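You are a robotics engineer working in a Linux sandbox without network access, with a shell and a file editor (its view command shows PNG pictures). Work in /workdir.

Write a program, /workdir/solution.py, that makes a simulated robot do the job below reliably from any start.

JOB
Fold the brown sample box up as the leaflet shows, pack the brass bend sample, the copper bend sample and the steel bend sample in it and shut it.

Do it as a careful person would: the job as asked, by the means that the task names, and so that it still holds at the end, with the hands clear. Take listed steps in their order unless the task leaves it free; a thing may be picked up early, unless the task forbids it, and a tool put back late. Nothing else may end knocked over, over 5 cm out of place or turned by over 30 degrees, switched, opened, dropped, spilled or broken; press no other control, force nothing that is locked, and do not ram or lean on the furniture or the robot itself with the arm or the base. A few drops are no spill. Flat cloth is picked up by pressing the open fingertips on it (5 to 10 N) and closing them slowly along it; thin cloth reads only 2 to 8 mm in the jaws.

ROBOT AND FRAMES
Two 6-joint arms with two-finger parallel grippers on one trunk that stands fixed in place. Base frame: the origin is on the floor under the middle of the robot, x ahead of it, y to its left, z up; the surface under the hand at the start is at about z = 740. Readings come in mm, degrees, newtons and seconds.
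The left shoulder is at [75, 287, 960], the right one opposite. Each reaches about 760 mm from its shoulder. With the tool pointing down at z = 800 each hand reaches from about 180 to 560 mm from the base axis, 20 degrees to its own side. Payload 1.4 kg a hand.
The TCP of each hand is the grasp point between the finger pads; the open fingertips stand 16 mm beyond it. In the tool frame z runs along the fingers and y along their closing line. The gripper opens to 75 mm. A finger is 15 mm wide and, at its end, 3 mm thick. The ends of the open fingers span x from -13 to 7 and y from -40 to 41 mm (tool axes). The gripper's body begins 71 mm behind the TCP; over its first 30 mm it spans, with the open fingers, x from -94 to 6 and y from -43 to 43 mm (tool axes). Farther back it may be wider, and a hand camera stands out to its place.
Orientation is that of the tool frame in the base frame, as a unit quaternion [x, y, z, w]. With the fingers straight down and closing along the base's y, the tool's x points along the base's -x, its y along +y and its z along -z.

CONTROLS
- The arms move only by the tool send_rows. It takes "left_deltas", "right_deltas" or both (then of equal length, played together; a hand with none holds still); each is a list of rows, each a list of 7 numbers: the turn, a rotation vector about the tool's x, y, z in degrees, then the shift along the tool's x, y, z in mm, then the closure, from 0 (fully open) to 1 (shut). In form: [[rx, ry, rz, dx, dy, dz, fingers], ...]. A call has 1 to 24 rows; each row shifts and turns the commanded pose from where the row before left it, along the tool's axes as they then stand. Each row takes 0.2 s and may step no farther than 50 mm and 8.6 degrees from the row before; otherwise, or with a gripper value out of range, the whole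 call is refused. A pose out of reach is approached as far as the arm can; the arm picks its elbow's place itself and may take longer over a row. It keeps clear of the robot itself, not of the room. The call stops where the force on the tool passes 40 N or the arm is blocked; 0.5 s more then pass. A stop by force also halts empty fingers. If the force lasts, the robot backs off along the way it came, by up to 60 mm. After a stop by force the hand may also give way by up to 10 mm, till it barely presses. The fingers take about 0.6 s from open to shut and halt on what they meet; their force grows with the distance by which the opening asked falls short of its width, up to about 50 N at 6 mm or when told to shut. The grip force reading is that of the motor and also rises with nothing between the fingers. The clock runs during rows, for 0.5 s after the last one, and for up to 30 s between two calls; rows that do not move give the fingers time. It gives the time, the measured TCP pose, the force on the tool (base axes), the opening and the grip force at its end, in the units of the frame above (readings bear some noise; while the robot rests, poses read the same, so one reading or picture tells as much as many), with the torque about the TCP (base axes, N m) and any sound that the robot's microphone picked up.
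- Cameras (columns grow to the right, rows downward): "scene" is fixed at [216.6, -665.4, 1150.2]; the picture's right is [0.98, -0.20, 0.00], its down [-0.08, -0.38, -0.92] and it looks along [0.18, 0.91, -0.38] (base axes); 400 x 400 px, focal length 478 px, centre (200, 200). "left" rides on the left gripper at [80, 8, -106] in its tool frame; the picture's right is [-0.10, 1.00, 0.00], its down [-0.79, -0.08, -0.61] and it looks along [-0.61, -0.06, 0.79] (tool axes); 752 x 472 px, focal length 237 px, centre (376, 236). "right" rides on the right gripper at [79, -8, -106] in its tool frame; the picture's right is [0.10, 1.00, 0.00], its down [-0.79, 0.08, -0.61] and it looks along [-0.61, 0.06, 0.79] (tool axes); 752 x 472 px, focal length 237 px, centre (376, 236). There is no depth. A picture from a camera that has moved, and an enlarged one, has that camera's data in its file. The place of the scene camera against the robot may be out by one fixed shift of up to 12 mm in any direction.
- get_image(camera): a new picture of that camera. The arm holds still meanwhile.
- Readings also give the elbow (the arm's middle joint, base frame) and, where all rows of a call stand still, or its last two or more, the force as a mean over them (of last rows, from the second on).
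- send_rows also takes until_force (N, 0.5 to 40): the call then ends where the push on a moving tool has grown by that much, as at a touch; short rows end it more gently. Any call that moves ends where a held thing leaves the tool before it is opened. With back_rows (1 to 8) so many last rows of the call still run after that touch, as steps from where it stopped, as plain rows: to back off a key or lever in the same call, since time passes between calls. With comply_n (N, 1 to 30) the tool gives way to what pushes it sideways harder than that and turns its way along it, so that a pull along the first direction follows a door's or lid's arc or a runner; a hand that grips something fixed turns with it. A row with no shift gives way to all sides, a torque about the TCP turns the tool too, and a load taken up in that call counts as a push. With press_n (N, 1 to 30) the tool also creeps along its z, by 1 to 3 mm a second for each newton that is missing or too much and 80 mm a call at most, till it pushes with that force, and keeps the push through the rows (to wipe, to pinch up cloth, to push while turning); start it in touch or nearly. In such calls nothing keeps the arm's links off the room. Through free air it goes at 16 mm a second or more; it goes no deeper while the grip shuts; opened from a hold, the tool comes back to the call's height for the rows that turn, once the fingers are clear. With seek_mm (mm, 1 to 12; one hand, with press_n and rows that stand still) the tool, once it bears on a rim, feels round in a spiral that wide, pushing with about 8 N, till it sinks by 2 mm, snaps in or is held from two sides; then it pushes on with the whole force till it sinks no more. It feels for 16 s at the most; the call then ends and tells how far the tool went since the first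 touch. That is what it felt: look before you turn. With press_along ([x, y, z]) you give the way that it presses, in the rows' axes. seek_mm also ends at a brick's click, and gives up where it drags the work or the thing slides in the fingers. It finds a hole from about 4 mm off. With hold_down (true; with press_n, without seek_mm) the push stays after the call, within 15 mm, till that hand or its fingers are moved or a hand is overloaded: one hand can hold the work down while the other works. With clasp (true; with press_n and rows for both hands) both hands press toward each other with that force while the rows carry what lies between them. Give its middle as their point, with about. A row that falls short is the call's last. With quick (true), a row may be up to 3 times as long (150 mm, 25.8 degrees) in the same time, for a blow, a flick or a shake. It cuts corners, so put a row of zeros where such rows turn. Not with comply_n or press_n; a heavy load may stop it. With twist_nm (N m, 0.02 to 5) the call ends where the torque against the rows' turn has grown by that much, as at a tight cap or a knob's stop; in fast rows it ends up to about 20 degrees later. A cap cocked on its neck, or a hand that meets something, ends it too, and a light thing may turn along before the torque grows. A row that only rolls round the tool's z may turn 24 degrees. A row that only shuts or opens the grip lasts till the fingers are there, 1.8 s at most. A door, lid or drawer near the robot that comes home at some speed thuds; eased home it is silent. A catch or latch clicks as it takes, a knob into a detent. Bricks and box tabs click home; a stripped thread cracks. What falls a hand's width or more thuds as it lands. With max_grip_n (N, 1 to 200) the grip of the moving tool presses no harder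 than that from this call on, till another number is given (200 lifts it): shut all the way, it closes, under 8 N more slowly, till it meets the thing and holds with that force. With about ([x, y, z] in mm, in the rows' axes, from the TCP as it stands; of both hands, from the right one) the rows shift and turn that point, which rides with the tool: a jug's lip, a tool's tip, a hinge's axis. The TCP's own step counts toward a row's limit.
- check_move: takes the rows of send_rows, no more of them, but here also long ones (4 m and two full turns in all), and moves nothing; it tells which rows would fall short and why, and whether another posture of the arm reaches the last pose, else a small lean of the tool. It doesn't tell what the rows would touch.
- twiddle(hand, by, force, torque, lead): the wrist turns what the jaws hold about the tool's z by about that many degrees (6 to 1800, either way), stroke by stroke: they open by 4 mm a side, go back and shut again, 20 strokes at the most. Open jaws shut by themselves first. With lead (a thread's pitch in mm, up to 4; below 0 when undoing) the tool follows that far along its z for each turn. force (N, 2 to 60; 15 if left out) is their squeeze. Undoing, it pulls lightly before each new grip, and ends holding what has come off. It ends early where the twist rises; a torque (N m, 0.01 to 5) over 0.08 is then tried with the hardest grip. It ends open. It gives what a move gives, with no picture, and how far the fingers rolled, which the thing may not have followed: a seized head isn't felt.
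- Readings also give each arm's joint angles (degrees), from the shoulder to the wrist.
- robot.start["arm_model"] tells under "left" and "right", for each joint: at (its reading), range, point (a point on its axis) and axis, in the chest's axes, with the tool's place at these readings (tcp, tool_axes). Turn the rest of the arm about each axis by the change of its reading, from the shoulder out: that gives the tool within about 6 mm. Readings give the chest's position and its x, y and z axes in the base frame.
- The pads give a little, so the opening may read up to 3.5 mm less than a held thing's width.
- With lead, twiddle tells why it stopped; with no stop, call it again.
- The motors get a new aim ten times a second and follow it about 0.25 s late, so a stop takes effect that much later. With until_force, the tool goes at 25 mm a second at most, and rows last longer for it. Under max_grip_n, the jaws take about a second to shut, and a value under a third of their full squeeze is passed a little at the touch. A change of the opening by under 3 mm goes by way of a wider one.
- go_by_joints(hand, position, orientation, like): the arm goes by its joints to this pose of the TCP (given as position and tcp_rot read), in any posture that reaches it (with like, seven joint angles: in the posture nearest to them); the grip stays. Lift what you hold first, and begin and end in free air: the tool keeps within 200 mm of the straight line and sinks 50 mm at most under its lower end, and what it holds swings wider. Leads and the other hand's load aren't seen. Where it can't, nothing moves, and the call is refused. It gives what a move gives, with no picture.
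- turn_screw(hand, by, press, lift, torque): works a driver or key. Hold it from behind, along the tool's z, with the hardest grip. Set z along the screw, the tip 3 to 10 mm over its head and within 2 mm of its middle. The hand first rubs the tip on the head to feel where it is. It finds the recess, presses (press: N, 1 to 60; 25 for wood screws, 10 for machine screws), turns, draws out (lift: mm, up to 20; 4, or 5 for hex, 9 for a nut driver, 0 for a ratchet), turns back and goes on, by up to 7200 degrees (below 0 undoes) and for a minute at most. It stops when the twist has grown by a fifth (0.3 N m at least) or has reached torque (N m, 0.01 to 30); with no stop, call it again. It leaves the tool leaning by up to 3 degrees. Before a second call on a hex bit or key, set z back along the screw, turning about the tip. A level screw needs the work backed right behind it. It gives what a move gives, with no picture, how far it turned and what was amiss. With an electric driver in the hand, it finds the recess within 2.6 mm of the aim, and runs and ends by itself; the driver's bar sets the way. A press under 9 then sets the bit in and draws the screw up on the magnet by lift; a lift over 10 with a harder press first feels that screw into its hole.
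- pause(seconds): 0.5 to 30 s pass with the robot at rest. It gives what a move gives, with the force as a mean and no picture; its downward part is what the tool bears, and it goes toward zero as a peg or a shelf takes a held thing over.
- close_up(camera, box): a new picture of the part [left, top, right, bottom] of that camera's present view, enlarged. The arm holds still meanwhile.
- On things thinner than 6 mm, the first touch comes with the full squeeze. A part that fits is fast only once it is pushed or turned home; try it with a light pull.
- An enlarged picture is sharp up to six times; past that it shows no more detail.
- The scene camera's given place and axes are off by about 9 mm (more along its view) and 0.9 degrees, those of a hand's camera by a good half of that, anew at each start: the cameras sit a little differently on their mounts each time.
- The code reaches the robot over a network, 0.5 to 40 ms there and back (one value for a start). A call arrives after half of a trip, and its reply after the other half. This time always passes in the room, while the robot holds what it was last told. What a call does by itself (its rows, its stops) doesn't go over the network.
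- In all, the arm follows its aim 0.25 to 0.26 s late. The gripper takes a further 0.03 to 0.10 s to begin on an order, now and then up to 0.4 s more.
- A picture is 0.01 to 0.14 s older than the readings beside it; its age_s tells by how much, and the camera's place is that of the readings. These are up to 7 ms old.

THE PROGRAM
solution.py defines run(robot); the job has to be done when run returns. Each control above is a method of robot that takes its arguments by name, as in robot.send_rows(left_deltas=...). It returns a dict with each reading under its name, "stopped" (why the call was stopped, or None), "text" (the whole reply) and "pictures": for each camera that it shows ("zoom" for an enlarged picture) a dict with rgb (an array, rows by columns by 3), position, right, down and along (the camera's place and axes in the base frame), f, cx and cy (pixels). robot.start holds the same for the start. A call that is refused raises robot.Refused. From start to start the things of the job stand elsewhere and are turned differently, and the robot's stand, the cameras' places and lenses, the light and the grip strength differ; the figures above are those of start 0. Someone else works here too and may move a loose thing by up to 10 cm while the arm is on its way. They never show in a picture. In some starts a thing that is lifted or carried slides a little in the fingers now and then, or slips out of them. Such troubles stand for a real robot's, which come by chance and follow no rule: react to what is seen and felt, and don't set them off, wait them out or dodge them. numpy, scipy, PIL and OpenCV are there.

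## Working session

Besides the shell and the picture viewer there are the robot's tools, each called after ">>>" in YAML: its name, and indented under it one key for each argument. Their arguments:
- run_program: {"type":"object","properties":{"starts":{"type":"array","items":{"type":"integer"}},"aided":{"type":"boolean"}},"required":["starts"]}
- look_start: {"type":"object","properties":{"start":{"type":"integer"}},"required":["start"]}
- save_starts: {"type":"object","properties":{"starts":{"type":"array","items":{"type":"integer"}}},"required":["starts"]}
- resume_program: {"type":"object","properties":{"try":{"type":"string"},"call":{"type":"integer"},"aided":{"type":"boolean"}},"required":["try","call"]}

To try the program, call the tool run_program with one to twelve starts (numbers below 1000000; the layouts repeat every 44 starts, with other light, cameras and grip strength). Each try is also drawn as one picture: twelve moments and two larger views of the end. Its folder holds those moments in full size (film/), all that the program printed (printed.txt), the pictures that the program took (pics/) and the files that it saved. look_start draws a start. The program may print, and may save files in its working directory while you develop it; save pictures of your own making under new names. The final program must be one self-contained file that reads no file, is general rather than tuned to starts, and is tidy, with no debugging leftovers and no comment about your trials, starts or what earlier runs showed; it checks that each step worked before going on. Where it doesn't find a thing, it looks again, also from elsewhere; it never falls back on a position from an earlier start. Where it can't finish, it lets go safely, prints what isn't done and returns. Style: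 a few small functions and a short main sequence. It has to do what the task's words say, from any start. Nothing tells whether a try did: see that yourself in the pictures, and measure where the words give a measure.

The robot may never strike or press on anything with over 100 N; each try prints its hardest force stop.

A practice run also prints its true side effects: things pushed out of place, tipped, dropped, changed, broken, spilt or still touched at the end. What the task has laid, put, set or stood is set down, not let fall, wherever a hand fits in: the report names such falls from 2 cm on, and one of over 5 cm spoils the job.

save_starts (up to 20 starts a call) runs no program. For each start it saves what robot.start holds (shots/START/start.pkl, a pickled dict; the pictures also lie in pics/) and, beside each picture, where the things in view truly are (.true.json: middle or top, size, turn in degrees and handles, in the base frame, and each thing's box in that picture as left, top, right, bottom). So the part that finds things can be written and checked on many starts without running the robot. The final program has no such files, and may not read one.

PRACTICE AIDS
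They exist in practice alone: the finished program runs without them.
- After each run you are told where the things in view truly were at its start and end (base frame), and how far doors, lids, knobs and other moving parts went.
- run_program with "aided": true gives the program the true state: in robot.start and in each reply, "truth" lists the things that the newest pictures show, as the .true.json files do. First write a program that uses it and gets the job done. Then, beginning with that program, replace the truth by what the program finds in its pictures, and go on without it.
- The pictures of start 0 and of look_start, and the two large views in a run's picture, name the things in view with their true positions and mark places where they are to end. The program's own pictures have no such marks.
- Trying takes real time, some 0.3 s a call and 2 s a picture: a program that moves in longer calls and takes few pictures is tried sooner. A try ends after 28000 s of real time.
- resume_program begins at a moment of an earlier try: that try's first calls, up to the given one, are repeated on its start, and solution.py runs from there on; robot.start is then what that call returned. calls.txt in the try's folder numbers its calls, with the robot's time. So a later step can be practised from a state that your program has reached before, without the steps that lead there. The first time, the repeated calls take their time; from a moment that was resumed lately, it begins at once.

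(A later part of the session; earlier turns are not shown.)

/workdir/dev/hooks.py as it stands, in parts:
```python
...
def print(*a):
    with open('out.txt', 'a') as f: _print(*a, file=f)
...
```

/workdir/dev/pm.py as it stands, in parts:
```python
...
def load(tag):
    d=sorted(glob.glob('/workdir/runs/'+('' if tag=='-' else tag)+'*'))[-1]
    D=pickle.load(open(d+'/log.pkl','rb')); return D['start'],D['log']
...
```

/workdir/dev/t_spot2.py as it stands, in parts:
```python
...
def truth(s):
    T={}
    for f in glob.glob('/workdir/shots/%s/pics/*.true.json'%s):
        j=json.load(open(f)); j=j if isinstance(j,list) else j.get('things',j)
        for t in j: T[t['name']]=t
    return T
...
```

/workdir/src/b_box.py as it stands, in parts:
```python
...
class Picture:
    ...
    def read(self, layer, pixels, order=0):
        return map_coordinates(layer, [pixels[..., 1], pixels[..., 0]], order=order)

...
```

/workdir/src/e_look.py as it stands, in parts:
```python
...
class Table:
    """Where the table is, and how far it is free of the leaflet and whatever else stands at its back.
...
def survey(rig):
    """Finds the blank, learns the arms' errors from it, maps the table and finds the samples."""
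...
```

```bash
cd /workdir && cat src/f_move.py src/i_main.py
```

```text
# ---------------------------------------------------------------- moving things about

def set_opening(rig, arm, opening, **options):
    arm.opening = opening
    rig.play({arm: [arm.goal] * 4}, **options)


def slide(rig, ways, force):
    """Presses shut fingertips on something and draws it over the table; ways gives each hand's poses."""
    for arm, way in ways.items():
        arm.opening, arm.point = 0, TIP
        rig.fly(arm, raised(way[0], 60), max_grip_n=20)
        rig.land(arm, way[0], (0, 0, -force))
    paths = {}
    for arm, way in ways.items():
        steps = np.diff([at(T, TIP) for T in way], axis=0)
        pushes = 0.5 * force * steps / np.maximum(np.linalg.norm(steps, axis=1, keepdims=True), 0.5) - (0, 0, force)
        paths[arm] = [(way[0], dict(push=arm.push + t * (pushes[0] - arm.push))) for t in (0.3, 0.6, 0.8)]
        paths[arm] += [(T, dict(push=push)) for T, push in zip(way[1:], pushes)]
    rig.play(paths, 2)
    rig.play({arm: rig.ramp(arm, [arm.goal] * 4, np.zeros(3)) + between(arm.goal, raised(arm.goal, 60), 15) for arm in ways})


def passage(rig, target):
    """Places of the box on its way to a target."""
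    change = target - rig.state[PLACE]
    return np.linspace(rig.state[PLACE], target, 3 + int((np.linalg.norm(change[:2]) + 3 * abs(change[2])) / 7))


def riding(rig, arm, places, point, yaw):
    """The poses of a hand that stays on a point of the box while that goes through these places."""
    spots = np.array([at(box_frame(place), (*point, CARD)) for place in places])
    if Table.read(rig.table.top, spots).min() < 10 or (arm is rig.right and arm.distance(spots).max() > 590):
        raise Trouble('there is no hold on the blank')
    ends = [arm.leaned(tool_pose(spot + (0, 0, 35), max(yaw, arm.bearing(spot) - 100), 0, -15), 0) for spot in spots[[0, -1]]]
    turns = [ends[0]] + between(*ends, math.inf, math.inf, least=len(spots) - 1)
    return [pose(T[:3, :3], spot - T[:3, :3] @ TIP) for T, spot in zip(turns, spots)]


SOLID = np.argwhere(cv2.erode(cv2.dilate(LABELS[::20, ::20], disc(1)), disc(4)))[:, ::-1] * 5 - (140, 200)


def holds(first, last):
    """Where the left and the right hand press on the blank to turn it from one direction to another, and where one alone does."""
    if abs(first + last) < 70:
        return vec((np.clip(first - last, -45, 45), 190), (0, -40), (0, 0))
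    wanted = MIDDLE[:2] + vec((55, 115), (45, -115), (40, 0)) @ rot(z=(first + last) / 2)[:2, :2]
    return SOLID[np.linalg.norm(SOLID - wanted[:, None], axis=2).argmin(1)]


def drag(rig, target):
    """Slides the blank; it takes both hands to turn it, so one alone first brings it within their reach."""
    change = target - rig.state[PLACE]
    turn = change[2]
    places = passage(rig, target + change * (0.1, 0.1, 0) + (0, 0, 4 * np.sign(turn)))
    ways, (left, right, alone) = None, holds(places[0, 2], target[2])
    if abs(turn) > 3:
        with contextlib.suppress(Trouble):
            ways = {rig.left: riding(rig, rig.left, places, left, -70), rig.right: riding(rig, rig.right, places, right, 90)}
    park(rig, rig.right)
    if ways is None:
        places[:, 2] = places[0, 2]
        ways = {rig.left: riding(rig, rig.left, places, alone, -70)}
    slide(rig, ways, 12)
    rig.state[PLACE] = places[-2]
    park(rig, rig.right)
    rig.loosen(15, 6)
    overlook(rig)


def overlook(rig):
    """Finds the box again from high above."""
    arm = rig.left
    arm.opening, arm.point = 75, TIP
    x, y, _ = at(rig.box, (0, 20, 0))
    top = rim_in(folded(rig.state[ANGLES]), slice(None))[:, 2].max()
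    look(rig, arm, arm.leaned(tool_pose((max(x, 290), y, TABLE + max(130, top + 50)), -70)))


def look_at_front(rig, ranges=None):
    rig.right.opening, rig.right.point = 75, TIP
    rig.loosen(3, 2)
    look(rig, rig.right, rig.tool((-30, -140, 100), 0, -10, -10), ranges)


def grip_front(rig):
    """Holds the tray by its front wall."""
    arm = rig.right
    arm.opening, arm.point = 35, TIP
    goal = rig.tool((-15, -80.7, 27), 0, 0, -20)
    rig.fly(arm, raised(goal, 50))
    rig.go(arm, goal, mm=12, hold=1)
    rig.settle(arm)
    set_opening(rig, arm, 0, max_grip_n=30)
    if not 6 < arm.gap < 16:
        raise Trouble('the front wall is not in the hand')


def let_go(rig, arm):
    rig.press(arm, np.zeros(3), hold=0)
    set_opening(rig, arm, 30)
    rig.lift(arm, 55)


def tow(rig, target):
    """Slides the tray by its front wall."""
    arm = rig.right
    park(rig, rig.left)
    look_at_front(rig)
    grip_front(rig)
    rig.go(arm, box_frame(target) @ inv(rig.box) @ arm.goal, mm=10, degrees=2, hold=1)
    rig.settle(arm, 2)
    rig.state[PLACE] = target
    rig.loosen(6, 4)
    let_go(rig, arm)
    look_at_front(rig)


# the least and the most x, y and turn of the box at which the hands can do a part of the job, and the best
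FOR_SIDES = vec(350, 125, -8), vec(412, 200, 12), vec(400, 150, 0)
FOR_FRONT = vec(385, 120, -5), vec(413, 162, 10), vec(400, 150, 0)
FOR_PACKING = vec(365, 0, -8), vec(420, 85, 8), vec(395, 40, 0)
FOR_FLAPS = vec(345, 5, -6), vec(425, 90, 14), vec(395, 40, 0)
FOR_LID = vec(375, 10, -4), vec(412, 65, 4), vec(395, 40, 0)


def spread(places, points):
    """Where points of the box lie on the table at each of its places."""
    spots = places[..., :1] + 1j * places[..., 1:2] + np.exp(1j * np.radians(places[..., 2:])) * (points[:, 0] + 1j * points[:, 1])
    return np.stack([spots.real, spots.imag], -1)


def room(rig, places, bounds, finger):
    """By how many mm the box at each place, and a finger beside it, keep within what is allowed."""
    rim = rim_in(folded(rig.state[ANGLES]), np.arange(0, len(RIM), 10))
    points = np.array([[-70, -70, 0], [-70, np.clip(finger[1], 70, 240), 0], [0, -70 if rig.locked else -205, 0], finger, *rim])
    spots = spread(places, points)
    margins = [Table.read(rig.table.top, spots[:, :3]), Table.read(rig.table.free, spots[:, 3:]) - 4, spots[:, 3:4, 0] - 247,
               (places - bounds[0]) * (1, 1, 2.5), (bounds[1] - places) * (1, 1, 2.5)]
    return np.hstack(margins).min(1)


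def best_place(rig, bounds, finger=(0, 0, 0)):
    places = np.stack(np.meshgrid(*map(np.arange, bounds[0], bounds[1] + 1, (4, 10, 2))), -1).reshape(-1, 3)
    margins = room(rig, places, bounds, finger)
    best = (np.minimum(margins, 14) - 0.05 * np.linalg.norm((places - bounds[2]) * (1, 0.5, 3), axis=1)).argmax()
    return places[best], margins[best]


def arrange(rig, bounds, finger=(0, 0, 0)):
    """Moves the box, if need be, to where there is room to work on it; tells whether it did."""
    for moves in range(6):
        target, margin = best_place(rig, bounds, finger)
        if room(rig, rig.state[None, PLACE], bounds, finger)[0] >= min(4 * rig.mishaps, margin - 6 - moves):
            return moves > 0
        clear_way(rig, passage(rig, target))
        (tow if rig.locked else drag)(rig, target)
    raise Trouble('the box does not go where there is room for it')


def swings(rig, yaws):
    """Ways to turn the blank about its middle, the first one where it lies, and by how many mm each keeps within what is allowed."""
    middles = np.vstack([at(rig.box, MIDDLE)[:2], GRID[20:100:2, 150:235:3].reshape(-1, 2)])
    ways = np.c_[middles, 0 * middles[:, 0]][:, None] + [(0, 0, yaw) - rot(z=yaw) @ MIDDLE for yaw in yaws]
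    rim, hands = spread(ways, RIM[::14]), spread(ways, holds(yaws[0], yaws[-1])[:2])
    margins = [Table.read(rig.table.free, rim) - 10, np.linalg.norm(rim, axis=-1) - 120, Table.read(rig.table.top, middles) - 50,
               Table.read(rig.table.top, hands) - 25, hands[..., 0] - 255, 575 - rig.right.distance(hands[..., 1, :])]
    return ways, np.hstack([margin.reshape(len(ways), -1) for margin in margins]).min(1)


def turn_round(rig):
    """Turns the blank, stroke by stroke, until its lid points roughly to the left; first shifts it to where there is room for that."""
    for moves in range(14):
        yaw = rig.state[PLACE[2]] = (rig.state[PLACE[2]] + 180) % 360 - 180
        if abs(yaw) < 45:
            return
        ways, margins = swings(rig, yaw - np.sign(yaw) * np.linspace(0, 45, 6))
        shifts = np.linalg.norm(ways[:, 0] - ways[0, 0], axis=1)
        best = (np.minimum(margins, 18) - 0.06 * shifts).argmax()
        clear_way(rig, np.vstack([passage(rig, ways[best, 0]), ways[best]]))
        drag(rig, ways[best, -1 if shifts[best] < 20 + moves else 0])
    raise Trouble('the blank does not turn')


def gap_to_box(rig, spots, places):
    """How far spots lie from the box, and from the room a hand needs before it, wherever it is among these places."""
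    if rig.locked:
        low, high = vec((-88, -105)), vec((88, 335))
    else:
        low, high = vec((-131, -140), (-77, -195), (-5, -280)), vec((131, 335), (77, 0), (50, 0))
    gaps = []
    for place in places:
        inside = at(inv(box_frame(place)), np.insert(spots[..., :2], 2, TABLE, -1))[..., None, :2]
        parts = np.linalg.norm(np.maximum(np.maximum(low - inside, inside - high), 0), axis=-1)
        worked_on = abs(place[2]) < 20 and place[1] > 100
        gaps.append(parts[..., :3 if worked_on else 2].min(-1))
    return np.min(gaps, 0)


def free_spots(rig, name, places):
    """Spots on the table to set a sample aside, the best first."""
    spots = GRID[::2, ::2].reshape(-1, 2)
    far = rig.right.distance(spots)
    places = [*places[::4], places[-1], places[-1] if rig.locked else best_place(rig, FOR_FRONT)[0]]
    margins = [gap_to_box(rig, spots, places) - 62, 2 * Table.read(rig.table.top, spots) - 90,
               Table.read(rig.table.free, spots) - 55, (520 - far) / 3, (far - 300) / 2, spots[:, 0] - 280]
    margins += [np.linalg.norm(spots - other[:2], axis=1) - 80 for key, other in rig.samples.items() if key != name]
    cost = (np.minimum(margins, 0) ** 2).sum(0) + 0.3 * np.linalg.norm(spots - rig.samples[name][:2], axis=1)
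    return spots[np.argsort(cost)[:240:2]]


def grasp_for(arm, sample, pitches):
    """A pose that takes a sample by its two long walls, and its pitch; None where there is none."""
    for pitch in pitches:
        for roll in (0, -10, 10):
            for yaw in sorted(sample[2] + 180 * np.arange(-2, 3), key=lambda yaw: abs(yaw - arm.bearing(sample)))[:2]:
                goal = tool_pose((*sample[:2], TABLE + 3), yaw, roll, pitch)
                if arm.easy(goal) and arm.easy(raised(goal, 45)):
                    return goal, pitch
    return None


def take(rig, name, goal):
    arm = rig.right
    arm.opening, arm.point = min(SAMPLES[name][0] + 24, 72), TIP
    rig.fly(arm, raised(goal, 62))
    rig.go(arm, raised(goal, 25), hold=2)
    rig.settle(arm, 2)
    height = rig.feel(arm, goal)
    if height < 8:
        rig.go(arm, raised(goal, height + 5), hold=1)
        rig.settle(arm, 1.5)
        set_opening(rig, arm, 0, max_grip_n=30)
    note2(rig, arm, name, height)
    rig.carried = goal
    rig.go(arm, raised(goal, 45), mm=10, hold=1)
    if height >= 8 or arm.gap <= 12:
        rig.carried = None
    return rig.carried is not None


def put(rig, goal, height):
    """Carries what the right hand holds at a height and sets it down; False if it was lost on the way."""
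    arm = rig.right
    rig.go(arm, raised(goal, height), mm=22, hold=1)
    rig.settle(arm, 1.5)
    held = arm.gap > 12
    if held:
        rig.go(arm, raised(goal, 14), mm=12, hold=1)
        rig.settle(arm, 1.5)
        rig.go(arm, raised(goal, -3), mm=4, hold=2)
        held = arm.gap > 12
        set_opening(rig, arm, arm.gap + 12)
    rig.carried = None
    rig.go(arm, raised(goal, 75), mm=15)
    return held


def rake(rig, name, spot):
    """Draws a sample toward a spot with the fingertips pressed on it."""
    arm, sample = rig.right, rig.samples[name][:2]
    way = (spot - sample) / max(1, np.linalg.norm(spot - sample) / 120)
    start = vec(*(sample - 4 * way / np.linalg.norm(way)), TABLE + 12)
    for roll, turn in itertools.product((0, -32), (70, 45, 20, -70)):
        with contextlib.suppress(Trouble):
            first, last = (arm.leaned(tool_pose(place, arm.bearing(start) + turn, roll), 0) for place in (start, start + (*way, 0)))
            break
    else:
        raise Trouble(f'the {name} sample is out of reach')
    slide(rig, {arm: [first] + between(first, last, 7, 3, least=2)}, 5)
    rig.samples[name][:2] += way


def ways_to_set(arm, spots, pitch):
    """Poses that set a sample down on one of these spots so that it can be taken again for packing."""
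    for spot in spots:
        for yaw in (arm.bearing(spot), 80):
            goal, again = (tool_pose((*spot, TABLE + 3), yaw, 0, lean) for lean in (pitch, -26))
            if all(arm.easy(T) for T in (goal, raised(goal, 45), again)):
                yield goal


def set_aside(rig, name, places):
    """Takes a sample to a free spot, or draws it toward one if it can't be taken."""
    arm, spots = rig.right, free_spots(rig, name, places)
    grasp = grasp_for(arm, rig.samples[name], (-20, -30, 0, 20))
    if grasp is None:
        rake(rig, name, spots[0])
    elif take(rig, name, grasp[0]):
        goal = next(ways_to_set(arm, spots, grasp[1]), grasp[0])
        if put(rig, goal, 45):
            rig.samples[name][:2] = at(goal, TIP)[:2]
    elif np.linalg.norm(rig.samples[name] - find_sample(rig, name)) < 15:
        rake(rig, name, spots[0])


def clear_way(rig, places):
    """Sets aside the samples that lie in the way of the box at these places, the nearest first."""
    for name in sorted(rig.samples, key=lambda name: rig.right.distance(rig.samples[name])):
        if name not in rig.packed and gap_to_box(rig, rig.samples[name], places) < 42:
            for enough in (38, 38, 38, 34, 30, 26, 22):
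                if gap_to_box(rig, find_sample(rig, name), places) > enough:
                    break
                set_aside(rig, name, places)
            else:
                raise Trouble(f'the {name} sample stays in the way')


def in_tray(rig, sample):
    return at(inv(rig.box), (*sample[:2], TABLE))[:2]


def pack(rig, name):
    """Lays a sample in its place in the tray."""
    arm, slot = rig.right, vec(*SAMPLES[name][1], CARD + 3)
    for _ in range(8):
        sample = find_sample(rig, name)
        place = in_tray(rig, sample)
        if (abs(place) < (43, 42)).all():
            rig.packed.add(name)
            return
        grasp = grasp_for(arm, sample, (-20, -28))
        if (abs(place) < 80).all():
            rake(rig, name, at(rig.box, slot * 0.7)[:2])
        elif grasp is None:
            set_aside(rig, name, rig.state[None, PLACE])
        elif take(rig, name, grasp[0]):
            if arm.distance(sample) > 430 and place[0] > -80:
                brink = place * min(1, 140 / abs(place).max())
                rig.go(arm, arm.leaned(rig.tool((*brink, 48), 0, 0, grasp[1])), mm=22)
            rig.lift(arm, 30)
            if put(rig, rig.tool(slot, 0, 0, grasp[1]), 72):
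                sample[:2] = at(rig.box, slot)[:2]
        elif np.linalg.norm(sample - find_sample(rig, name)) < 15:
            rake(rig, name, free_spots(rig, name, rig.state[None, PLACE])[0])
    raise Trouble(f'the {name} sample is not packed')


# ---------------------------------------------------------------- the job

def withdraw(rig, arm):
    """Lets go of the card and draws the fingers out along their length."""
    arm.relax()
    if at(arm.goal, TIP)[2] < TABLE + 150:
        arm.opening = min(arm.gap + 14, 75) if arm.gap > 2 else 0
        rig.play({arm: [arm.goal] * 3})
        rig.back_out(arm, 55)


def recover(rig):
    """Puts a carried sample back, takes both hands clear and finds the box again."""
    if rig.carried is not None:
        with contextlib.suppress(Trouble):
            rig.right.relax()
            rig.lift(rig.right, max(1, TABLE + 80 - at(rig.right.goal, TIP)[2]))
            put(rig, rig.carried, 75)
    for action, arm in itertools.product((withdraw, park), (rig.right, rig.left)):
        with contextlib.suppress(Trouble):
            action(rig, arm)
    for side in ('near side', 'far side'):
        if not rig.locked and rig.angle(side) > 78:
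            rig.expect(side, 73, 6)
    with contextlib.suppress(Trouble):
        rig.loosen(8, 4)
        overlook(rig)


def attempt(rig, step):
    """Does a step, which goes on from what it finds, and tries again after a mishap."""
    for rig.mishaps in range(6):
        try:
            step(rig)
            return True
        except (Trouble, rig.robot.Refused) as trouble:
            print(f'{step.__name__}: {trouble}')
            trace(rig)
            recover(rig)
    return False


STEPS = [survey, turn_round, raise_sides, fold_front_ears, roll_front, fold_back_ears, pack_samples, crease_lid, shut_box]


def run(robot):
    rig = Rig(robot)
    left_to_do = list(STEPS)
    while left_to_do and attempt(rig, left_to_do[0]):
        left_to_do.pop(0)
    for arm in (rig.right, rig.left):
        with contextlib.suppress(Trouble, robot.Refused):
            park(rig, arm)
    if left_to_do:
        print('Not done:', ', '.join(step.__name__.replace('_', ' ') for step in left_to_do))
```

```bash
cd /workdir && cat dev/pm.py; ls runs/081_start62 | head -30; ls runs/081_start62/pics | head -80; head -120 runs/081_start62/out.txt | cut -c1-220
```

```text
# usage: pm.py RUN [indices] [cols] [overlay]  -> /tmp/m.png
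import sys,glob,pickle
for f in sorted(glob.glob('/workdir/src/[a-d]_*.py')): exec(open(f).read())
sys.path.insert(0,'/workdir/dev'); from mont import mont
def load(tag):
    d=sorted(glob.glob('/workdir/runs/'+('' if tag=='-' else tag)+'*'))[-1]
    D=pickle.load(open(d+'/log.pkl','rb')); return D['start'],D['log']
def pic(e):
    p=dict(e['pic']); p['rgb']=cv2.imdecode(p['rgb'],1); return p
def restore(start,e):
    class Rb: pass
    Rb.start=start; rig=Rig(Rb); keep=np.r_[:54,len(e['state'])-18:len(e['state'])]; rig.state[:]=e['state'][keep]
    if 'cov' in e: rig.cov=e['cov'].astype(float)[np.ix_(keep,keep)]
    for h in(rig.left,rig.right): h.take(e['r'])
    return rig
def overlay(rig,eye,P,im,k=2):
    im=cv2.resize(im,None,fx=k,fy=k,interpolation=cv2.INTER_CUBIC)
    poses=seen_from(eye,rig.state)@folded(rig.state[ANGLES])
    for T,pn in zip(poses,PANELS.values()):
        X=at(T,np.c_[np.array(pn[3],float),np.full(len(pn[3]),1.5)])
        if (X[:,2]>10).all(): cv2.polylines(im,[np.round((P.pixels(X)+.5)*k*8).astype(np.int32)],True,(255,0,255),1,cv2.LINE_AA,3)
    return im
if __name__=='__main__':
    start,L=load(sys.argv[1]); I=[i for i,e in enumerate(L) if 'pic' in e]; a=sys.argv[2:]
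    N=list(range(len(I)))
    if a and a[0]: N=[N[i] for i in eval('np.r_['+a[0]+']') if -len(N)<=i<len(N)]
    cols=int(a[1]) if len(a)>1 else 3; ims=[]
    for n in N:
        e=L[I[n]]; p=pic(e); im=p['rgb']
        if len(a)>2 and e['opt']['camera']!='scene':
            nx=dict(e); nx['state']=L[min(I[n]+1,len(L)-1)]['state']; rig=restore(start,nx); im=overlay(rig,getattr(rig,e['opt']['camera']),Picture(p),im)
        ims.append(im)
    mont(ims,cols=cols,w=1500//cols,labels=['%d %s %.0f'%(n,L[I[n]]['opt']['camera'],L[I[n]]['r']['clock']) for n in N])
calls.txt
film
film.png
log.pkl
out.txt
pics
printed.txt
raise_sides.ck
solution.py
survey.ck
turn_round.ck
000_left.json
000_left.png
000_right.json
000_right.png
000_scene.json
000_scene.png
005_left.json
005_left.png
009_left.json
009_left.png
013_left.json
013_left.png
016_left.json
016_left.png
019_left.json
019_left.png
023_left.json
023_left.png
026_left.json
026_left.png
029_left.json
029_left.png
033_left.json
033_left.png
039_right.json
039_right.png
042_right.json
042_right.png
046_right.json
046_right.png
049_right.json
049_right.png
053_right.json
053_right.png
056_right.json
056_right.png
060_right.json
060_right.png
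063_right.json
063_right.png
066_right.json
066_right.png
070_right.json
070_right.png
073_right.json
073_right.png
079_right.json
079_right.png
123_right.json
123_right.png
126_right.json
126_right.png
170_right.json
170_right.png
195_left.json
195_left.png
233_left.json
233_left.png
237_left.json
237_left.png
265_left.json
265_left.png
294_left.json
294_left.png
297_left.json
297_left.png
326_left.json
326_left.png
344_left.json
344_left.png
354_left.json
354_left.png
372_left.json
372_left.png
375_left.json
375_left.png
378_left.json
378_left.png
394_left.json
394_left.png
  look left (54, 61) [-24.   65.  -11.6] [504.3 299.6 181.2]
CKPT survey 66
CKPT turn_round 66
78 take brass h-2 g32
  saw brass [ 580. -177.   16.] err [-6. -3.  2.] tilt 0
113 take copper h1 g26
152 drag [516. 148.  11.] > [398. 145.   0.] = [387. 156.   4.] [394. 156.   5.]
184 drag [387. 156.   4.] > [398. 145.   0.] = [403. 141.  -0.] [409. 139.   0.]
197 inner wall -0 g66/12N:-0 g62/7N:24 -> 6 (seen 8) [402 137  -1]
216 inner wall 6 g70/8N:6 g60/5N:33 -> 11 (seen 16) [404 143  -1]
238 far side 0 g68/14N:1 g60/0N:13 -> 13 (seen 13) [406 146  -1]
274 half l 96,32,33 F-9,-1,-1 g75/0 FS=55 WT=4 IW=11
  look left (63, 38) [13.3 -2.1  0. ] [395.1 143.1   2.7]
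  look left (64, 17) [13.7 -2.5  0. ] [394.7 143.4   2.8]
280 over l 50,29,30 F-6,-0,-6 g75/0 FS=137 FFE=-5 FBE=-5
  look left (52, 25) [-0.4  1.8  0.3] [397.3 142.5   3.8]
  look left (8, 74) [-23.5  58.1   0. ] [422.9 148.1  23.4]
324 half l -49,14,45 F2,-0,2 g75/0 FS=73 FFE=-1 FBE=-1
328 over l -21,24,23 F3,-1,-0 g75/0 
  look left (52, 38) [-0.6  2.7  0.2] [397.8 145.1   3.7]
  look left (3, 76) [ 3.5 81.9 -0. ] [403.2 158.5  37.9]
  look left (54, 33) [-0.2 -1.3  0.1] [398.  146.2   3.5]
  look left (53, 33) [ 1.  -3.1  0. ] [396.8 147.9   3.2]
CKPT raise_sides 388
  look left (63, 32) [0.2 1.5 0. ] [397.6 145.7   3.6]
  look left (61, 32) [-0.2  2.7 -0. ] [398.1 144.6   3.4]
349 sees ear 0 l 34,-19,83 F-4,2,0 g75/0 
361 stood l 48,64,1 F-2,-1,-13 g43/0 FS=80
  look right (101, 55) [-1.1 -0.3 -0.1] [398.7 145.9   3.5]
  look right (101, 54) [-1.2 -0.2 -0. ] [399.2 146.1   3.5]
364 sees side 85 l 46,64,1 F-2,-1,-13 g41/0 FS=82
375 ear r 65,-39,38 F6,4,-1 g0/15 FFE=163
  look left (55, 26) [ 0.2  1.4 -0. ] [396.9 145.2   3.2]
  look left (57, 27) [ 0.6  2.6 -0. ] [396.6 144.1   3.1]
391 sees ear 82 l 34,-18,83 F-4,2,0 g74/0 FS=73 FFE=84
  look left (46, 38) [-0.5  1.7  0. ] [397.5 143.7   3.2]
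  look left (9, 35) [42.9 93.  -0. ] [377.3 141.9  46.6]
  look left (52, 32) [ 0.5 -1.2  0. ] [396.8 145.    3.2]
  look left (52, 32) [ 2.1 -3.9 -0. ] [395.2 147.5   3.1]
398 sees ear 0 l -34,-20,84 F3,-2,1 g74/0 
410 stood l -55,63,1 F2,-0,-16 g43/0 
  look right (95, 46) [ 5.2 -0.5  0.4] [392.8 145.7   3. ]
  look right (96, 45) [ 5.8 -0.8  0.3] [391.5 145.6   3.1]
414 sees side 82 l -52,63,1 F-0,0,-15 g42/0 
424 ear r -70,-38,34 F1,1,-1 g0/11 
  look left (43, 33) [1.  0.3 0.1] [391.9 145.1   3. ]
  look left (10, 44) [15.4 62.8  0. ] [378.  162.7  36.5]
  look left (52, 30) [-0.1 -0.8  0. ] [392.  146.    2.9]
  look left (52, 30) [ 0.4 -2.2 -0. ] [391.5 147.2   2.9]
441 sees ear 0 l -34,-19,84 F3,-1,-0 g74/0 
453 stood l -55,64,1 F1,1,-15 g43/0 
  look right (94, 47) [5.1 0.6 0.2] [387.8 145.5   2.8]
  look right (95, 47) [ 6.1  0.4 -0. ] [386.1 145.3   2.9]
456 sees side 82 l -52,64,1 F-0,0,-15 g42/0 
467 ear r -68,-36,34 F-1,0,-1 g0/13 
  look left (37, 28) [0.5 0.1 0. ] [387.2 145.7   3. ]
  look left (7, 64) [-11.8  43.1  -0. ] [390.9 178.1  29.7]
  look left (51, 30) [ 0.2 -0.9  0. ] [387.  146.6   2.9]
  look left (51, 30) [ 0.7 -1.9 -0. ] [386.5 147.5   2.8]
484 sees ear 0 l -35,-20,84 F3,-3,0 g74/0 
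495 stood l -54,63,1 F1,0,-16 g41/0 
  look right (93, 53) [ 3.5  1.7 -0.3] [383.6 144.9   3. ]
  look right (93, 47) [ 4.2  1.7 -0.4] [382.3 144.6   3. ]
499 sees side 82 l -51,65,1 F1,-0,-16 g41/0 
509 ear r -69,-38,33 F-1,2,-2 g0/3 
  look left (38, 31) [ 0.3 -0.9  0. ] [383.2 146.    3.1]
  look left (10, 39) [14.8 61.5 -0. ] [368.8 162.8  36.9]
  look left (51, 30) [-0.4 -0.6  0. ] [383.5 146.6   3. ]
  look left (50, 30) [-0.2 -1.5 -0. ] [383.4 147.4   2.9]
526 sees ear 0 l -34,-19,85 F3,-2,-0 g74/0 
537 stood l -91,80,-16 F2,0,-1 g44/0 FS=57
  look right (1, 186) [ 5.1 -6.3 -0.1] [382.8 151.4   1.1]
  look right (28, 26) [115.2 -14.9   0.2] [250.7 144.7   9.6]
fold_front_ears: the box is not to be seen
   at 541 fold_front_ears:1478>look_at_front:1028>look:757 [384. 147.   3.] FS=52
!! 547.4 heard: thud
  look left (0, 87) [0. 0. 0.] [383.5 146.6   3. ]
  look left (0, 87) [0. 0. 0.] [383.5 146.6   3. ]
  look left (0, 82) [0. 0. 0.] [400.  149.8   3. ]
  look left (0, 82) [0. 0. 0.] [400.  149.8   3. ]
fold_front_ears: the box is not to be seen
   at 573 fold_front_ears:1467>arrange:1102>drag:1998>drag:1013>overlook:1022>look:757 [400. 150.   3.] FS=46
  look left (0, 84) [0. 0. 0.] [400.  149.8   3. ]
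  look left (0, 84) [0. 0. 0.] [400.  149.8   3. ]
  look left (0, 108) [0. 0. 0.] [400.  149.8   3. ]
  look left (0, 108) [0. 0. 0.] [400.  149.8   3. ]
fold_front_ears: the box is not to be seen
   at 585 fold_front_ears:1473>look_at_flap:1306>look:757 [400. 150.   3.] 
GAVE UP 
```

```bash
cd /workdir && python3 - <<'E'
import sys
sys.argv=['x']
exec(open('dev/pm.py').read().split("if __name__")[0])
start,L=load('081_start62')
I=[i for i,e in enumerate(L) if 'pic' in e]
print([(n,int(L[i]['r']['clock'])) for n,i in enumerate(I)])
E
python3 dev/pm.py 081_start62 "26:38" 3 ov
```

```text
[(0, 3), (1, 9), (2, 13), (3, 15), (4, 17), (5, 21), (6, 23), (7, 25), (8, 28), (9, 34), (10, 37), (11, 41), (12, 44), (13, 47), (14, 49), (15, 52), (16, 54), (17, 57), (18, 59), (19, 61), (20, 66), (21, 95), (22, 97), (23, 128), (24, 152), (25, 184), (26, 187), (27, 206), (28, 225), (29, 229), (30, 248), (31, 266), (32, 274), (33, 292), (34, 294), (35, 296), (36, 315), (37, 323), (38, 340), (39, 343), (40, 346), (41, 348), (42, 348), (43, 364), (44, 389), (45, 391), (46, 391), (47, 394), (48, 397), (49, 397), (50, 413), (51, 438), (52, 441), (53, 441), (54, 456), (55, 481), (56, 484), (57, 484), (58, 498), (59, 523), (60, 526), (61, 526), (62, 540), (63, 557), (64, 572), (65, 582), (66, 585)]
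```

View /tmp/m.png

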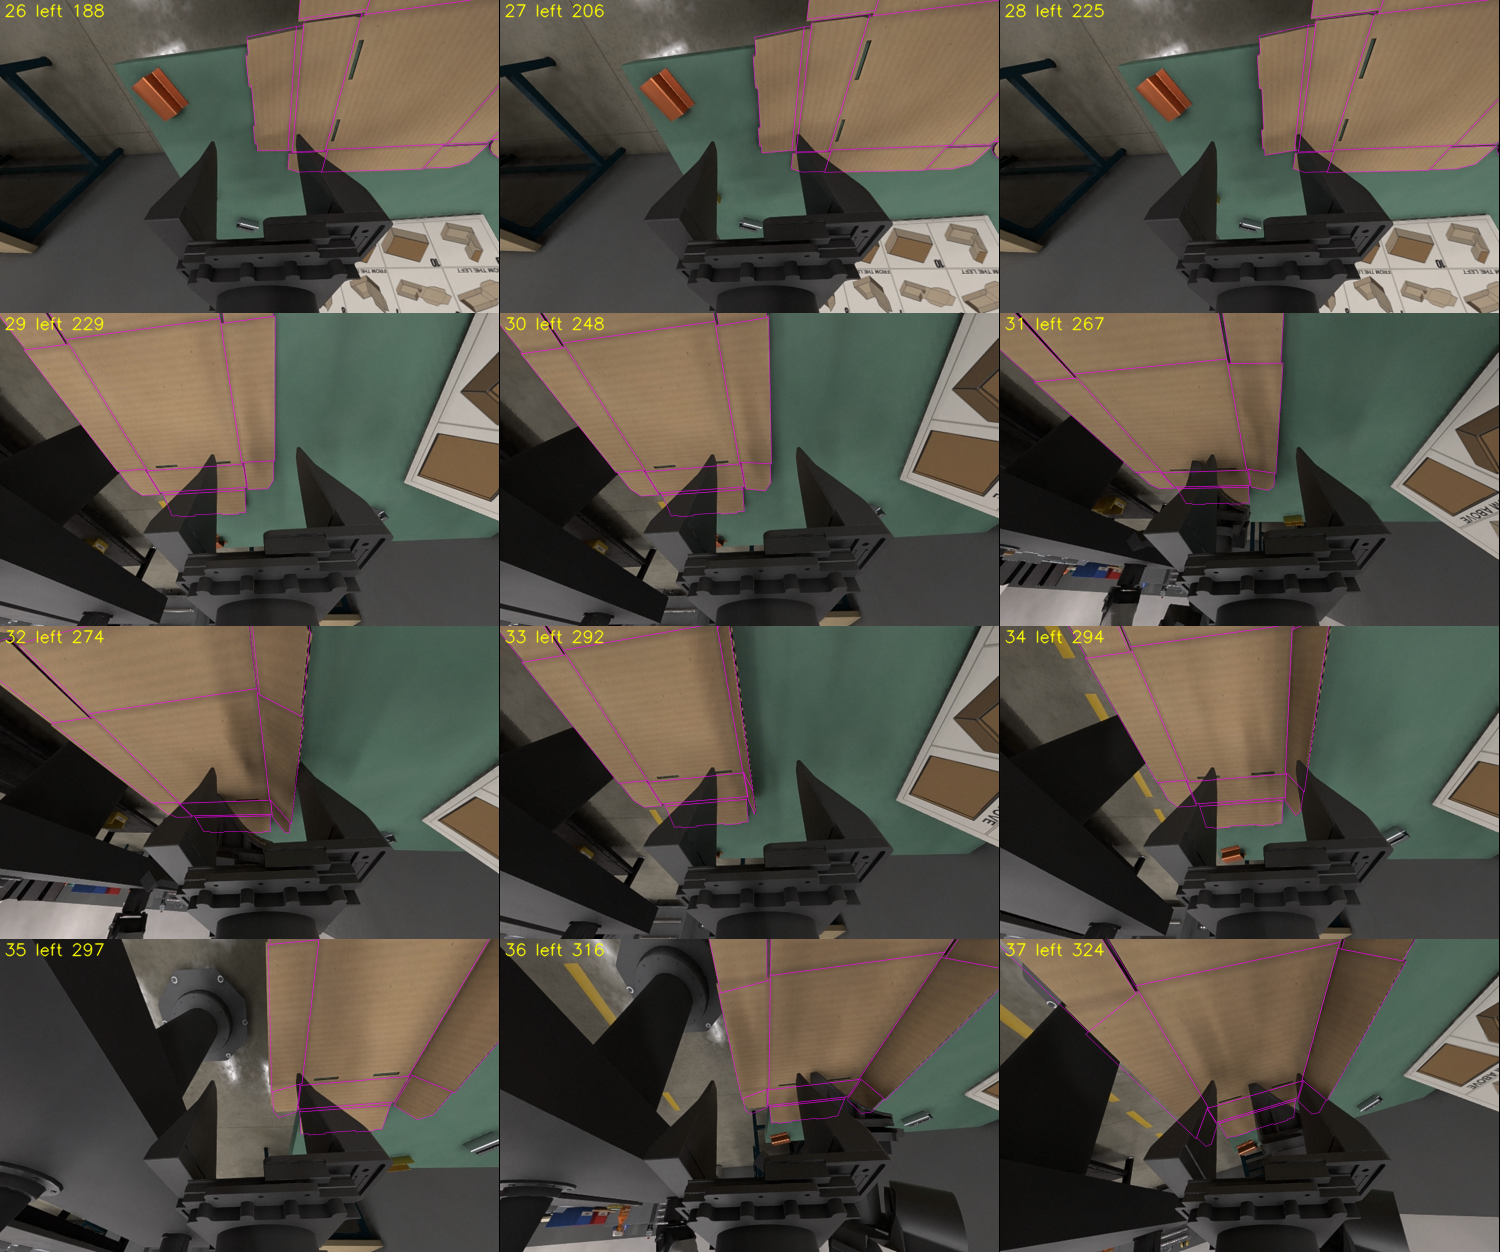

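```bash
cd /workdir && cat dev/hooks.py dev/y2.py dev/mk2 dev/sum; cat runs/081_start62/printed.txt | tail -30 | cut -c1-400
```

```text
# ================================================================ development only
import pickle, time
np.set_printoptions(precision=1, suppress=True, linewidth=220)
_print = print
def print(*a):
    with open('out.txt', 'a') as f: _print(*a, file=f)
TRUE = {'near': 'left', 'far': 'right'}
def true_name(n): return 'brown sample box ' + {'tuck': 'lid flap', 'near wing': 'left lid wing', 'far wing': 'right lid wing'}.get(n, ' '.join(TRUE.get(w, w) for w in n.split()))
CAP = 1800
class Spy:
    def __init__(s, robot):
        s.r, s.start, s.Refused, s.calls, s.log, s.rig, s.last, s.truth = robot, robot.start, robot.Refused, 0, [], None, robot.start, {}
        s.truth.update({t['name']: t for t in robot.start.get('truth') or []})
    def __getattr__(s, n):
        def call(**k):
            r = getattr(s.r, n)(**k); s.calls += 1
            if n == 'check_move': return r
            assert r.get('clock', 0) < CAP, 'time'
            s.truth.update({t['name']: t for t in r.get('truth') or []})
            e = dict(kind=n, call=s.calls, state=s.rig.state.copy(), opt={a: b for a, b in k.items() if 'deltas' not in a}, true={a: s.truth[true_name(a)]['now'] for a in NAMES[1:] if true_name(a) in s.truth}, tbox=s.truth.get('brown sample box'))
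            if n in ('get_image', 'close_up'):
                p = dict(list(r['pictures'].values())[0]); p['rgb'] = cv2.imencode('.jpg', p['rgb'], [cv2.IMWRITE_JPEG_QUALITY, 96, cv2.IMWRITE_JPEG_SAMPLING_FACTOR, 0x111111])[1]; e['pic'] = p; e['cov'] = s.rig.cov.astype(np.float32)
            else:
                s.last = r
                odd = [l[:110] for l in r['text'].split('\n') if re.search('click|thud|sound|hear|stopped in|reach', l)]
                if odd: print('!!', r['clock'], *odd)
            e['r'] = {a: v for a, v in s.last.items() if a not in ('pictures', 'text', 'truth', 'arm_model')}
            e['arms'] = {h.name: dict(goal=h.goal, point=h.point, push=h.push, ordered=h.ordered, opening=h.opening) for h in (s.rig.left, s.rig.right)}
            s.log.append(e); return r
        return call
    def now(s, n): return s.truth.get(true_name(n), {}).get('now', np.nan)
def ab(n): return ''.join(w[0] for w in n.split()).upper() + ('g' if 'wing' in n else '')
SHOWN = {}
def angles(rig, least=1.5):
    new = {n: rig.robot.now(n) for n in NAMES[1:] if abs(rig.robot.now(n) - SHOWN.get(n, 0)) > least}; SHOWN.update(new)
    return ' '.join('%s=%.0f' % (ab(n), a) for n, a in new.items())
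LINE = []
def note(what, rig, arm, name, tag):
    z = (inv(rig.box) @ arm.pose)[:3, 2]
    if tag == 'land': LINE[:] = ['%.0f %s %.0f' % (rig.robot.last['clock'], name, rig.robot.now(name))]
    elif tag == 'end':
        print(*LINE, '-> %.0f (seen %.0f)' % (rig.robot.now(name), rig.angle(name)), rig.state[PLACE].round().astype(int))
    else: LINE.append('g%.0f/%.0fN:%.0f' % (arm.gap, arm.grip, rig.robot.now(name)))
_fit_box = fit_box
def fit_box(rig, eye, picture, *a, **k):
    before = (inv(rig.box) @ eye.pose)[:3, 3] if hasattr(eye, 'pose') else 0
    r = _fit_box(rig, eye, picture, *a, **k)
    if hasattr(eye, 'pose') and (VERBOSE or r[0] < 3 * r[1] + 20): print('  look', eye.name, r, (inv(rig.box) @ eye.pose)[:3, 3] - before, rig.state[PLACE])
    return r
VERBOSE = False
def ckpt(rig, name):
    spy = rig.robot; rig.robot = None; pickle.dump((rig, spy.calls, spy.truth), open(name + '.ck', 'wb')) if False else None
    d = {k: (v if k not in ('left', 'right', 'scene') else None) for k, v in vars(rig).items()}
    arms = {h.name: {k: v for k, v in vars(h).items() if k not in ('chain', 'state')} for h in (rig.left, rig.right)}
    start = {k: v for k, v in (rig.first if hasattr(rig, 'first') else spy.start).items()}
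    d['table'] = rig.table and vars(rig.table)
    d.pop('first', None); pickle.dump((d, arms, spy.calls, spy.truth, start), open(name + '.ck', 'wb')); rig.robot = spy; print('CKPT', name, spy.calls)
def begin(robot, path=None):
    spy = Spy(robot)
    if path:
        d, arms, spy.calls, spy.truth, start = pickle.load(open('/workdir/runs/' + path + '.ck', 'rb')); spy.start = start
    rig = Rig(spy); spy.rig = rig; rig.first = spy.start
    if path:
        rig.state[:] = d.pop('state'); vars(rig).update({k: v for k, v in d.items() if v is not None})
        for h in (rig.left, rig.right): vars(h).update(arms[h.name])
        for h in (rig.left, rig.right): h.calibrated = True
        if rig.table: t = Table.__new__(Table); vars(t).update(rig.table); rig.table = t
    return rig
def guarded(rig, f):
    import traceback
    try: f(rig)
    except (Trouble, AssertionError) as e: print('GAVE UP', e)
    finally: pickle.dump(dict(log=rig.robot.log, start=rig.first), open('log.pkl', 'wb'))
def rep(rig, arm, tag=''):
    print('%.0f' % rig.robot.last['clock'], tag, arm.name[0], '%.0f,%.0f,%.0f' % tuple(rig.where(arm)), 'F%.0f,%.0f,%.0f' % tuple(-(np.array(rig.robot.last[arm.name + '_ft_force']) @ rig.box[:3, :3])), 'g%.0f/%.0f' % (arm.gap, arm.grip), angles(rig))
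def peek(rig, half=150, c=(0, 0, 30)):
    p = Picture(rig.first['pictures']['scene']); X = at(inv(p.given) @ rig.box, c); x = p.pixels(X); k = half * p.f / X[2]
    rig.robot.close_up(camera='scene', box=[int(np.clip(v, 0, 400)) for v in (x[0] - k, x[1] - k, x[0] + k, x[1] + k)])
def note2(rig, arm, name, height): print('%.0f take' % rig.robot.last['clock'], name, 'h%.0f g%.0f' % (height, arm.gap))
def tbox(rig): t = rig.robot.truth.get('brown sample box'); return vec(*t['centre'][:2], t['yaw']) if t else vec(0, 0, 0)
_find_sample, _drag, _rake = find_sample, drag, rake
def find_sample(rig, name):
    p = _find_sample(rig, name); t = rig.robot.truth.get(name + ' bend sample')
    if t:
        e = np.r_[p[:2] - t['centre'][:2] - (rig.state[PLACE] - tbox(rig))[:2], (p[2] - t['yaw'] + 90) % 180 - 90]
        if VERBOSE or abs(e).max() > 6 or t['tilt'] > 10: print('  saw', name, p.round(), 'err', e.round(), 'tilt', t['tilt'])
    return p
def drag(rig, target):
    a = rig.state[PLACE]; _drag(rig, target); print('%.0f drag' % rig.robot.last['clock'], a.round(), '>', target, '=', rig.state[PLACE].round(), tbox(rig))
def rake(rig, name, spot): print('%.0f rake' % rig.robot.last['clock'], name, rig.samples[name].round(), spot.round()); _rake(rig, name, spot)
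_tow = tow
def tow(rig, target):
    a = rig.state[PLACE]; _tow(rig, target); print('%.0f tow' % rig.robot.last['clock'], a.round(), '>', target, '=', rig.state[PLACE].round())
def trace(rig):
    import traceback, sys
    print('   at %.0f' % rig.robot.last['clock'], '>'.join(f.name + ':%d' % f.lineno for f in traceback.extract_tb(sys.exc_info()[2])[1:] if f.name not in ('send', 'play', 'go')), rig.state[PLACE].round(), angles(rig))
    assert rig.mishaps < PATIENCE
PATIENCE = 2
def steps(first, last):
    def job(rig):
        angles(rig)
        for step in STEPS[first:last + 1]:
            assert attempt(rig, step); ckpt(rig, step.__name__)
    return job
def run(robot): guarded(begin(robot), steps(0, 8))
cd /workdir; cat src/[a-y]_*.py dev/hooks.py dev/$1.py > solution.py; python3 -m py_compile solution.py; [ -n "$2" ] && python3 dev/mock2.py $2 | cut -c1-200 | head -${3:-15}
cd /workdir; for d in runs/$1_start*; do echo "== $d: $(grep CKPT $d/out.txt | awk '{printf "%s:%s ", substr($2,1,9), $3}')"; grep -A1 -E "^[a-z_]+: |GAVE" $d/out.txt | grep -v "^--" | cut -c1-${2:-170}; done
```

```bash
cd /workdir && cat > dev/tb.py <<'E'
import sys,glob,pickle
for f in sorted(glob.glob('/workdir/src/[a-f]_*.py')): exec(open(f).read())
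for d in sorted(glob.glob('runs/081_start*')+glob.glob('runs/078_start*')):
    try: D,arms,calls,truth,start=pickle.load(open(d+'/survey.ck','rb'))
    except Exception as e: print(d,e); continue
    top=D['table']['top']; free=D['table']['free']
    def edge(y):
        xs=np.arange(150,600.); v=Table.read(top,np.c_[xs,0*xs+y]); return xs[np.argmax(v>0)]
    def back(y):
        xs=np.arange(420,850.); v=Table.read(free,np.c_[xs,0*xs+y]); return xs[np.argmax(v<0)] if (v<0).any() else 999
    print(d[5:], [edge(y) for y in (-100,50,200,350)], [back(y) for y in (50,200,350)], [ (k, v.get('centre'), v.get('size'), v.get('yaw')) for k,v in truth.items() if 'table' in k or 'bench' in k])
print(list(truth))
E
python3 dev/tb.py
```

```text
078_start22 [np.float64(150.0), np.float64(150.0), np.float64(150.0), np.float64(150.0)] [np.float64(527.0), np.float64(575.0), np.float64(813.0)] []
078_start23 [np.float64(179.0), np.float64(179.0), np.float64(183.0), np.float64(187.0)] [np.float64(657.0), np.float64(659.0), np.float64(647.0)] []
runs/078_start24 [Errno 2] No such file or directory: 'runs/078_start24/survey.ck'
078_start25 [np.float64(287.0), np.float64(283.0), np.float64(283.0), np.float64(287.0)] [np.float64(779.0), np.float64(763.0), np.float64(751.0)] []
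078_start26 [np.float64(187.0), np.float64(187.0), np.float64(187.0), np.float64(191.0)] [np.float64(579.0), np.float64(563.0), np.float64(623.0)] []
runs/078_start27 [Errno 2] No such file or directory: 'runs/078_start27/survey.ck'
078_start28 [np.float64(150.0), np.float64(150.0), np.float64(150.0), np.float64(150.0)] [np.float64(535.0), np.float64(535.0), np.float64(533.0)] []
078_start29 [np.float64(187.0), np.float64(187.0), np.float64(187.0), np.float64(187.0)] [np.float64(601.0), np.float64(567.0), 999] []
078_start30 [np.float64(291.0), np.float64(287.0), np.float64(283.0), np.float64(283.0)] [np.float64(705.0), np.float64(691.0), np.float64(677.0)] []
078_start31 [np.float64(279.0), np.float64(279.0), np.float64(279.0), np.float64(279.0)] [np.float64(667.0), np.float64(655.0), 999] []
078_start32 [np.float64(191.0), np.float64(191.0), np.float64(191.0), np.float64(191.0)] [np.float64(623.0), np.float64(583.0), np.float64(545.0)] []
078_start33 [np.float64(239.0), np.float64(235.0), np.float64(235.0), np.float64(235.0)] [np.float64(697.0), np.float64(695.0), np.float64(685.0)] []
081_start29 [np.float64(191.0), np.float64(187.0), np.float64(187.0), np.float64(191.0)] [np.float64(605.0), np.float64(571.0), 999] []
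081_start46 [np.float64(227.0), np.float64(227.0), np.float64(227.0), np.float64(231.0)] [np.float64(631.0), np.float64(599.0), np.float64(567.0)] []
081_start47 [np.float64(183.0), np.float64(183.0), np.float64(187.0), np.float64(191.0)] [np.float64(581.0), np.float64(559.0), np.float64(535.0)] []
081_start53 [np.float64(187.0), np.float64(187.0), np.float64(187.0), np.float64(191.0)] [np.float64(565.0), np.float64(575.0), np.float64(725.0)] []
081_start56 [np.float64(235.0), np.float64(235.0), np.float64(235.0), np.float64(235.0)] [np.float64(825.0), np.float64(679.0), np.float64(691.0)] []
081_start57 [np.float64(150.0), np.float64(150.0), np.float64(150.0), np.float64(150.0)] [np.float64(563.0), np.float64(571.0), np.float64(587.0)] []
081_start58 [np.float64(150.0), np.float64(150.0), np.float64(150.0), np.float64(150.0)] [np.float64(583.0), np.float64(587.0), np.float64(601.0)] []
081_start60 [np.float64(271.0), np.float64(271.0), np.float64(275.0), np.float64(275.0)] [999, np.float64(755.0), np.float64(727.0)] []
081_start62 [np.float64(323.0), np.float64(319.0), np.float64(319.0), np.float64(323.0)] [np.float64(747.0), np.float64(723.0), np.float64(697.0)] []
081_start63 [np.float64(231.0), np.float64(231.0), np.float64(227.0), np.float64(227.0)] [np.float64(703.0), np.float64(679.0), np.float64(645.0)] []
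081_start65 [np.float64(235.0), np.float64(235.0), np.float64(231.0), np.float64(231.0)] [np.float64(671.0), np.float64(647.0), np.float64(621.0)] []
081_start68 [np.float64(239.0), np.float64(239.0), np.float64(243.0), np.float64(243.0)] [np.float64(723.0), np.float64(731.0), np.float64(727.0)] []
['brown sample box', 'brass bend sample', 'brown sample box inside', 'copper bend sample', 'steel bend sample', 'brown sample box right back ear', 'brown sample box back wall', 'brown sample box right lid wing', 'brown sample box right side', 'brown sample box lid', 'brown sample box left back ear', 'brown sample box left lid wing', 'brown sample box lid flap', 'brown sample box left side', 'brown sample box right front ear', 'brown sample box front wall', 'brown sample box wall top', 'brown sample box left front ear', 'brown sample box inner wall']
```

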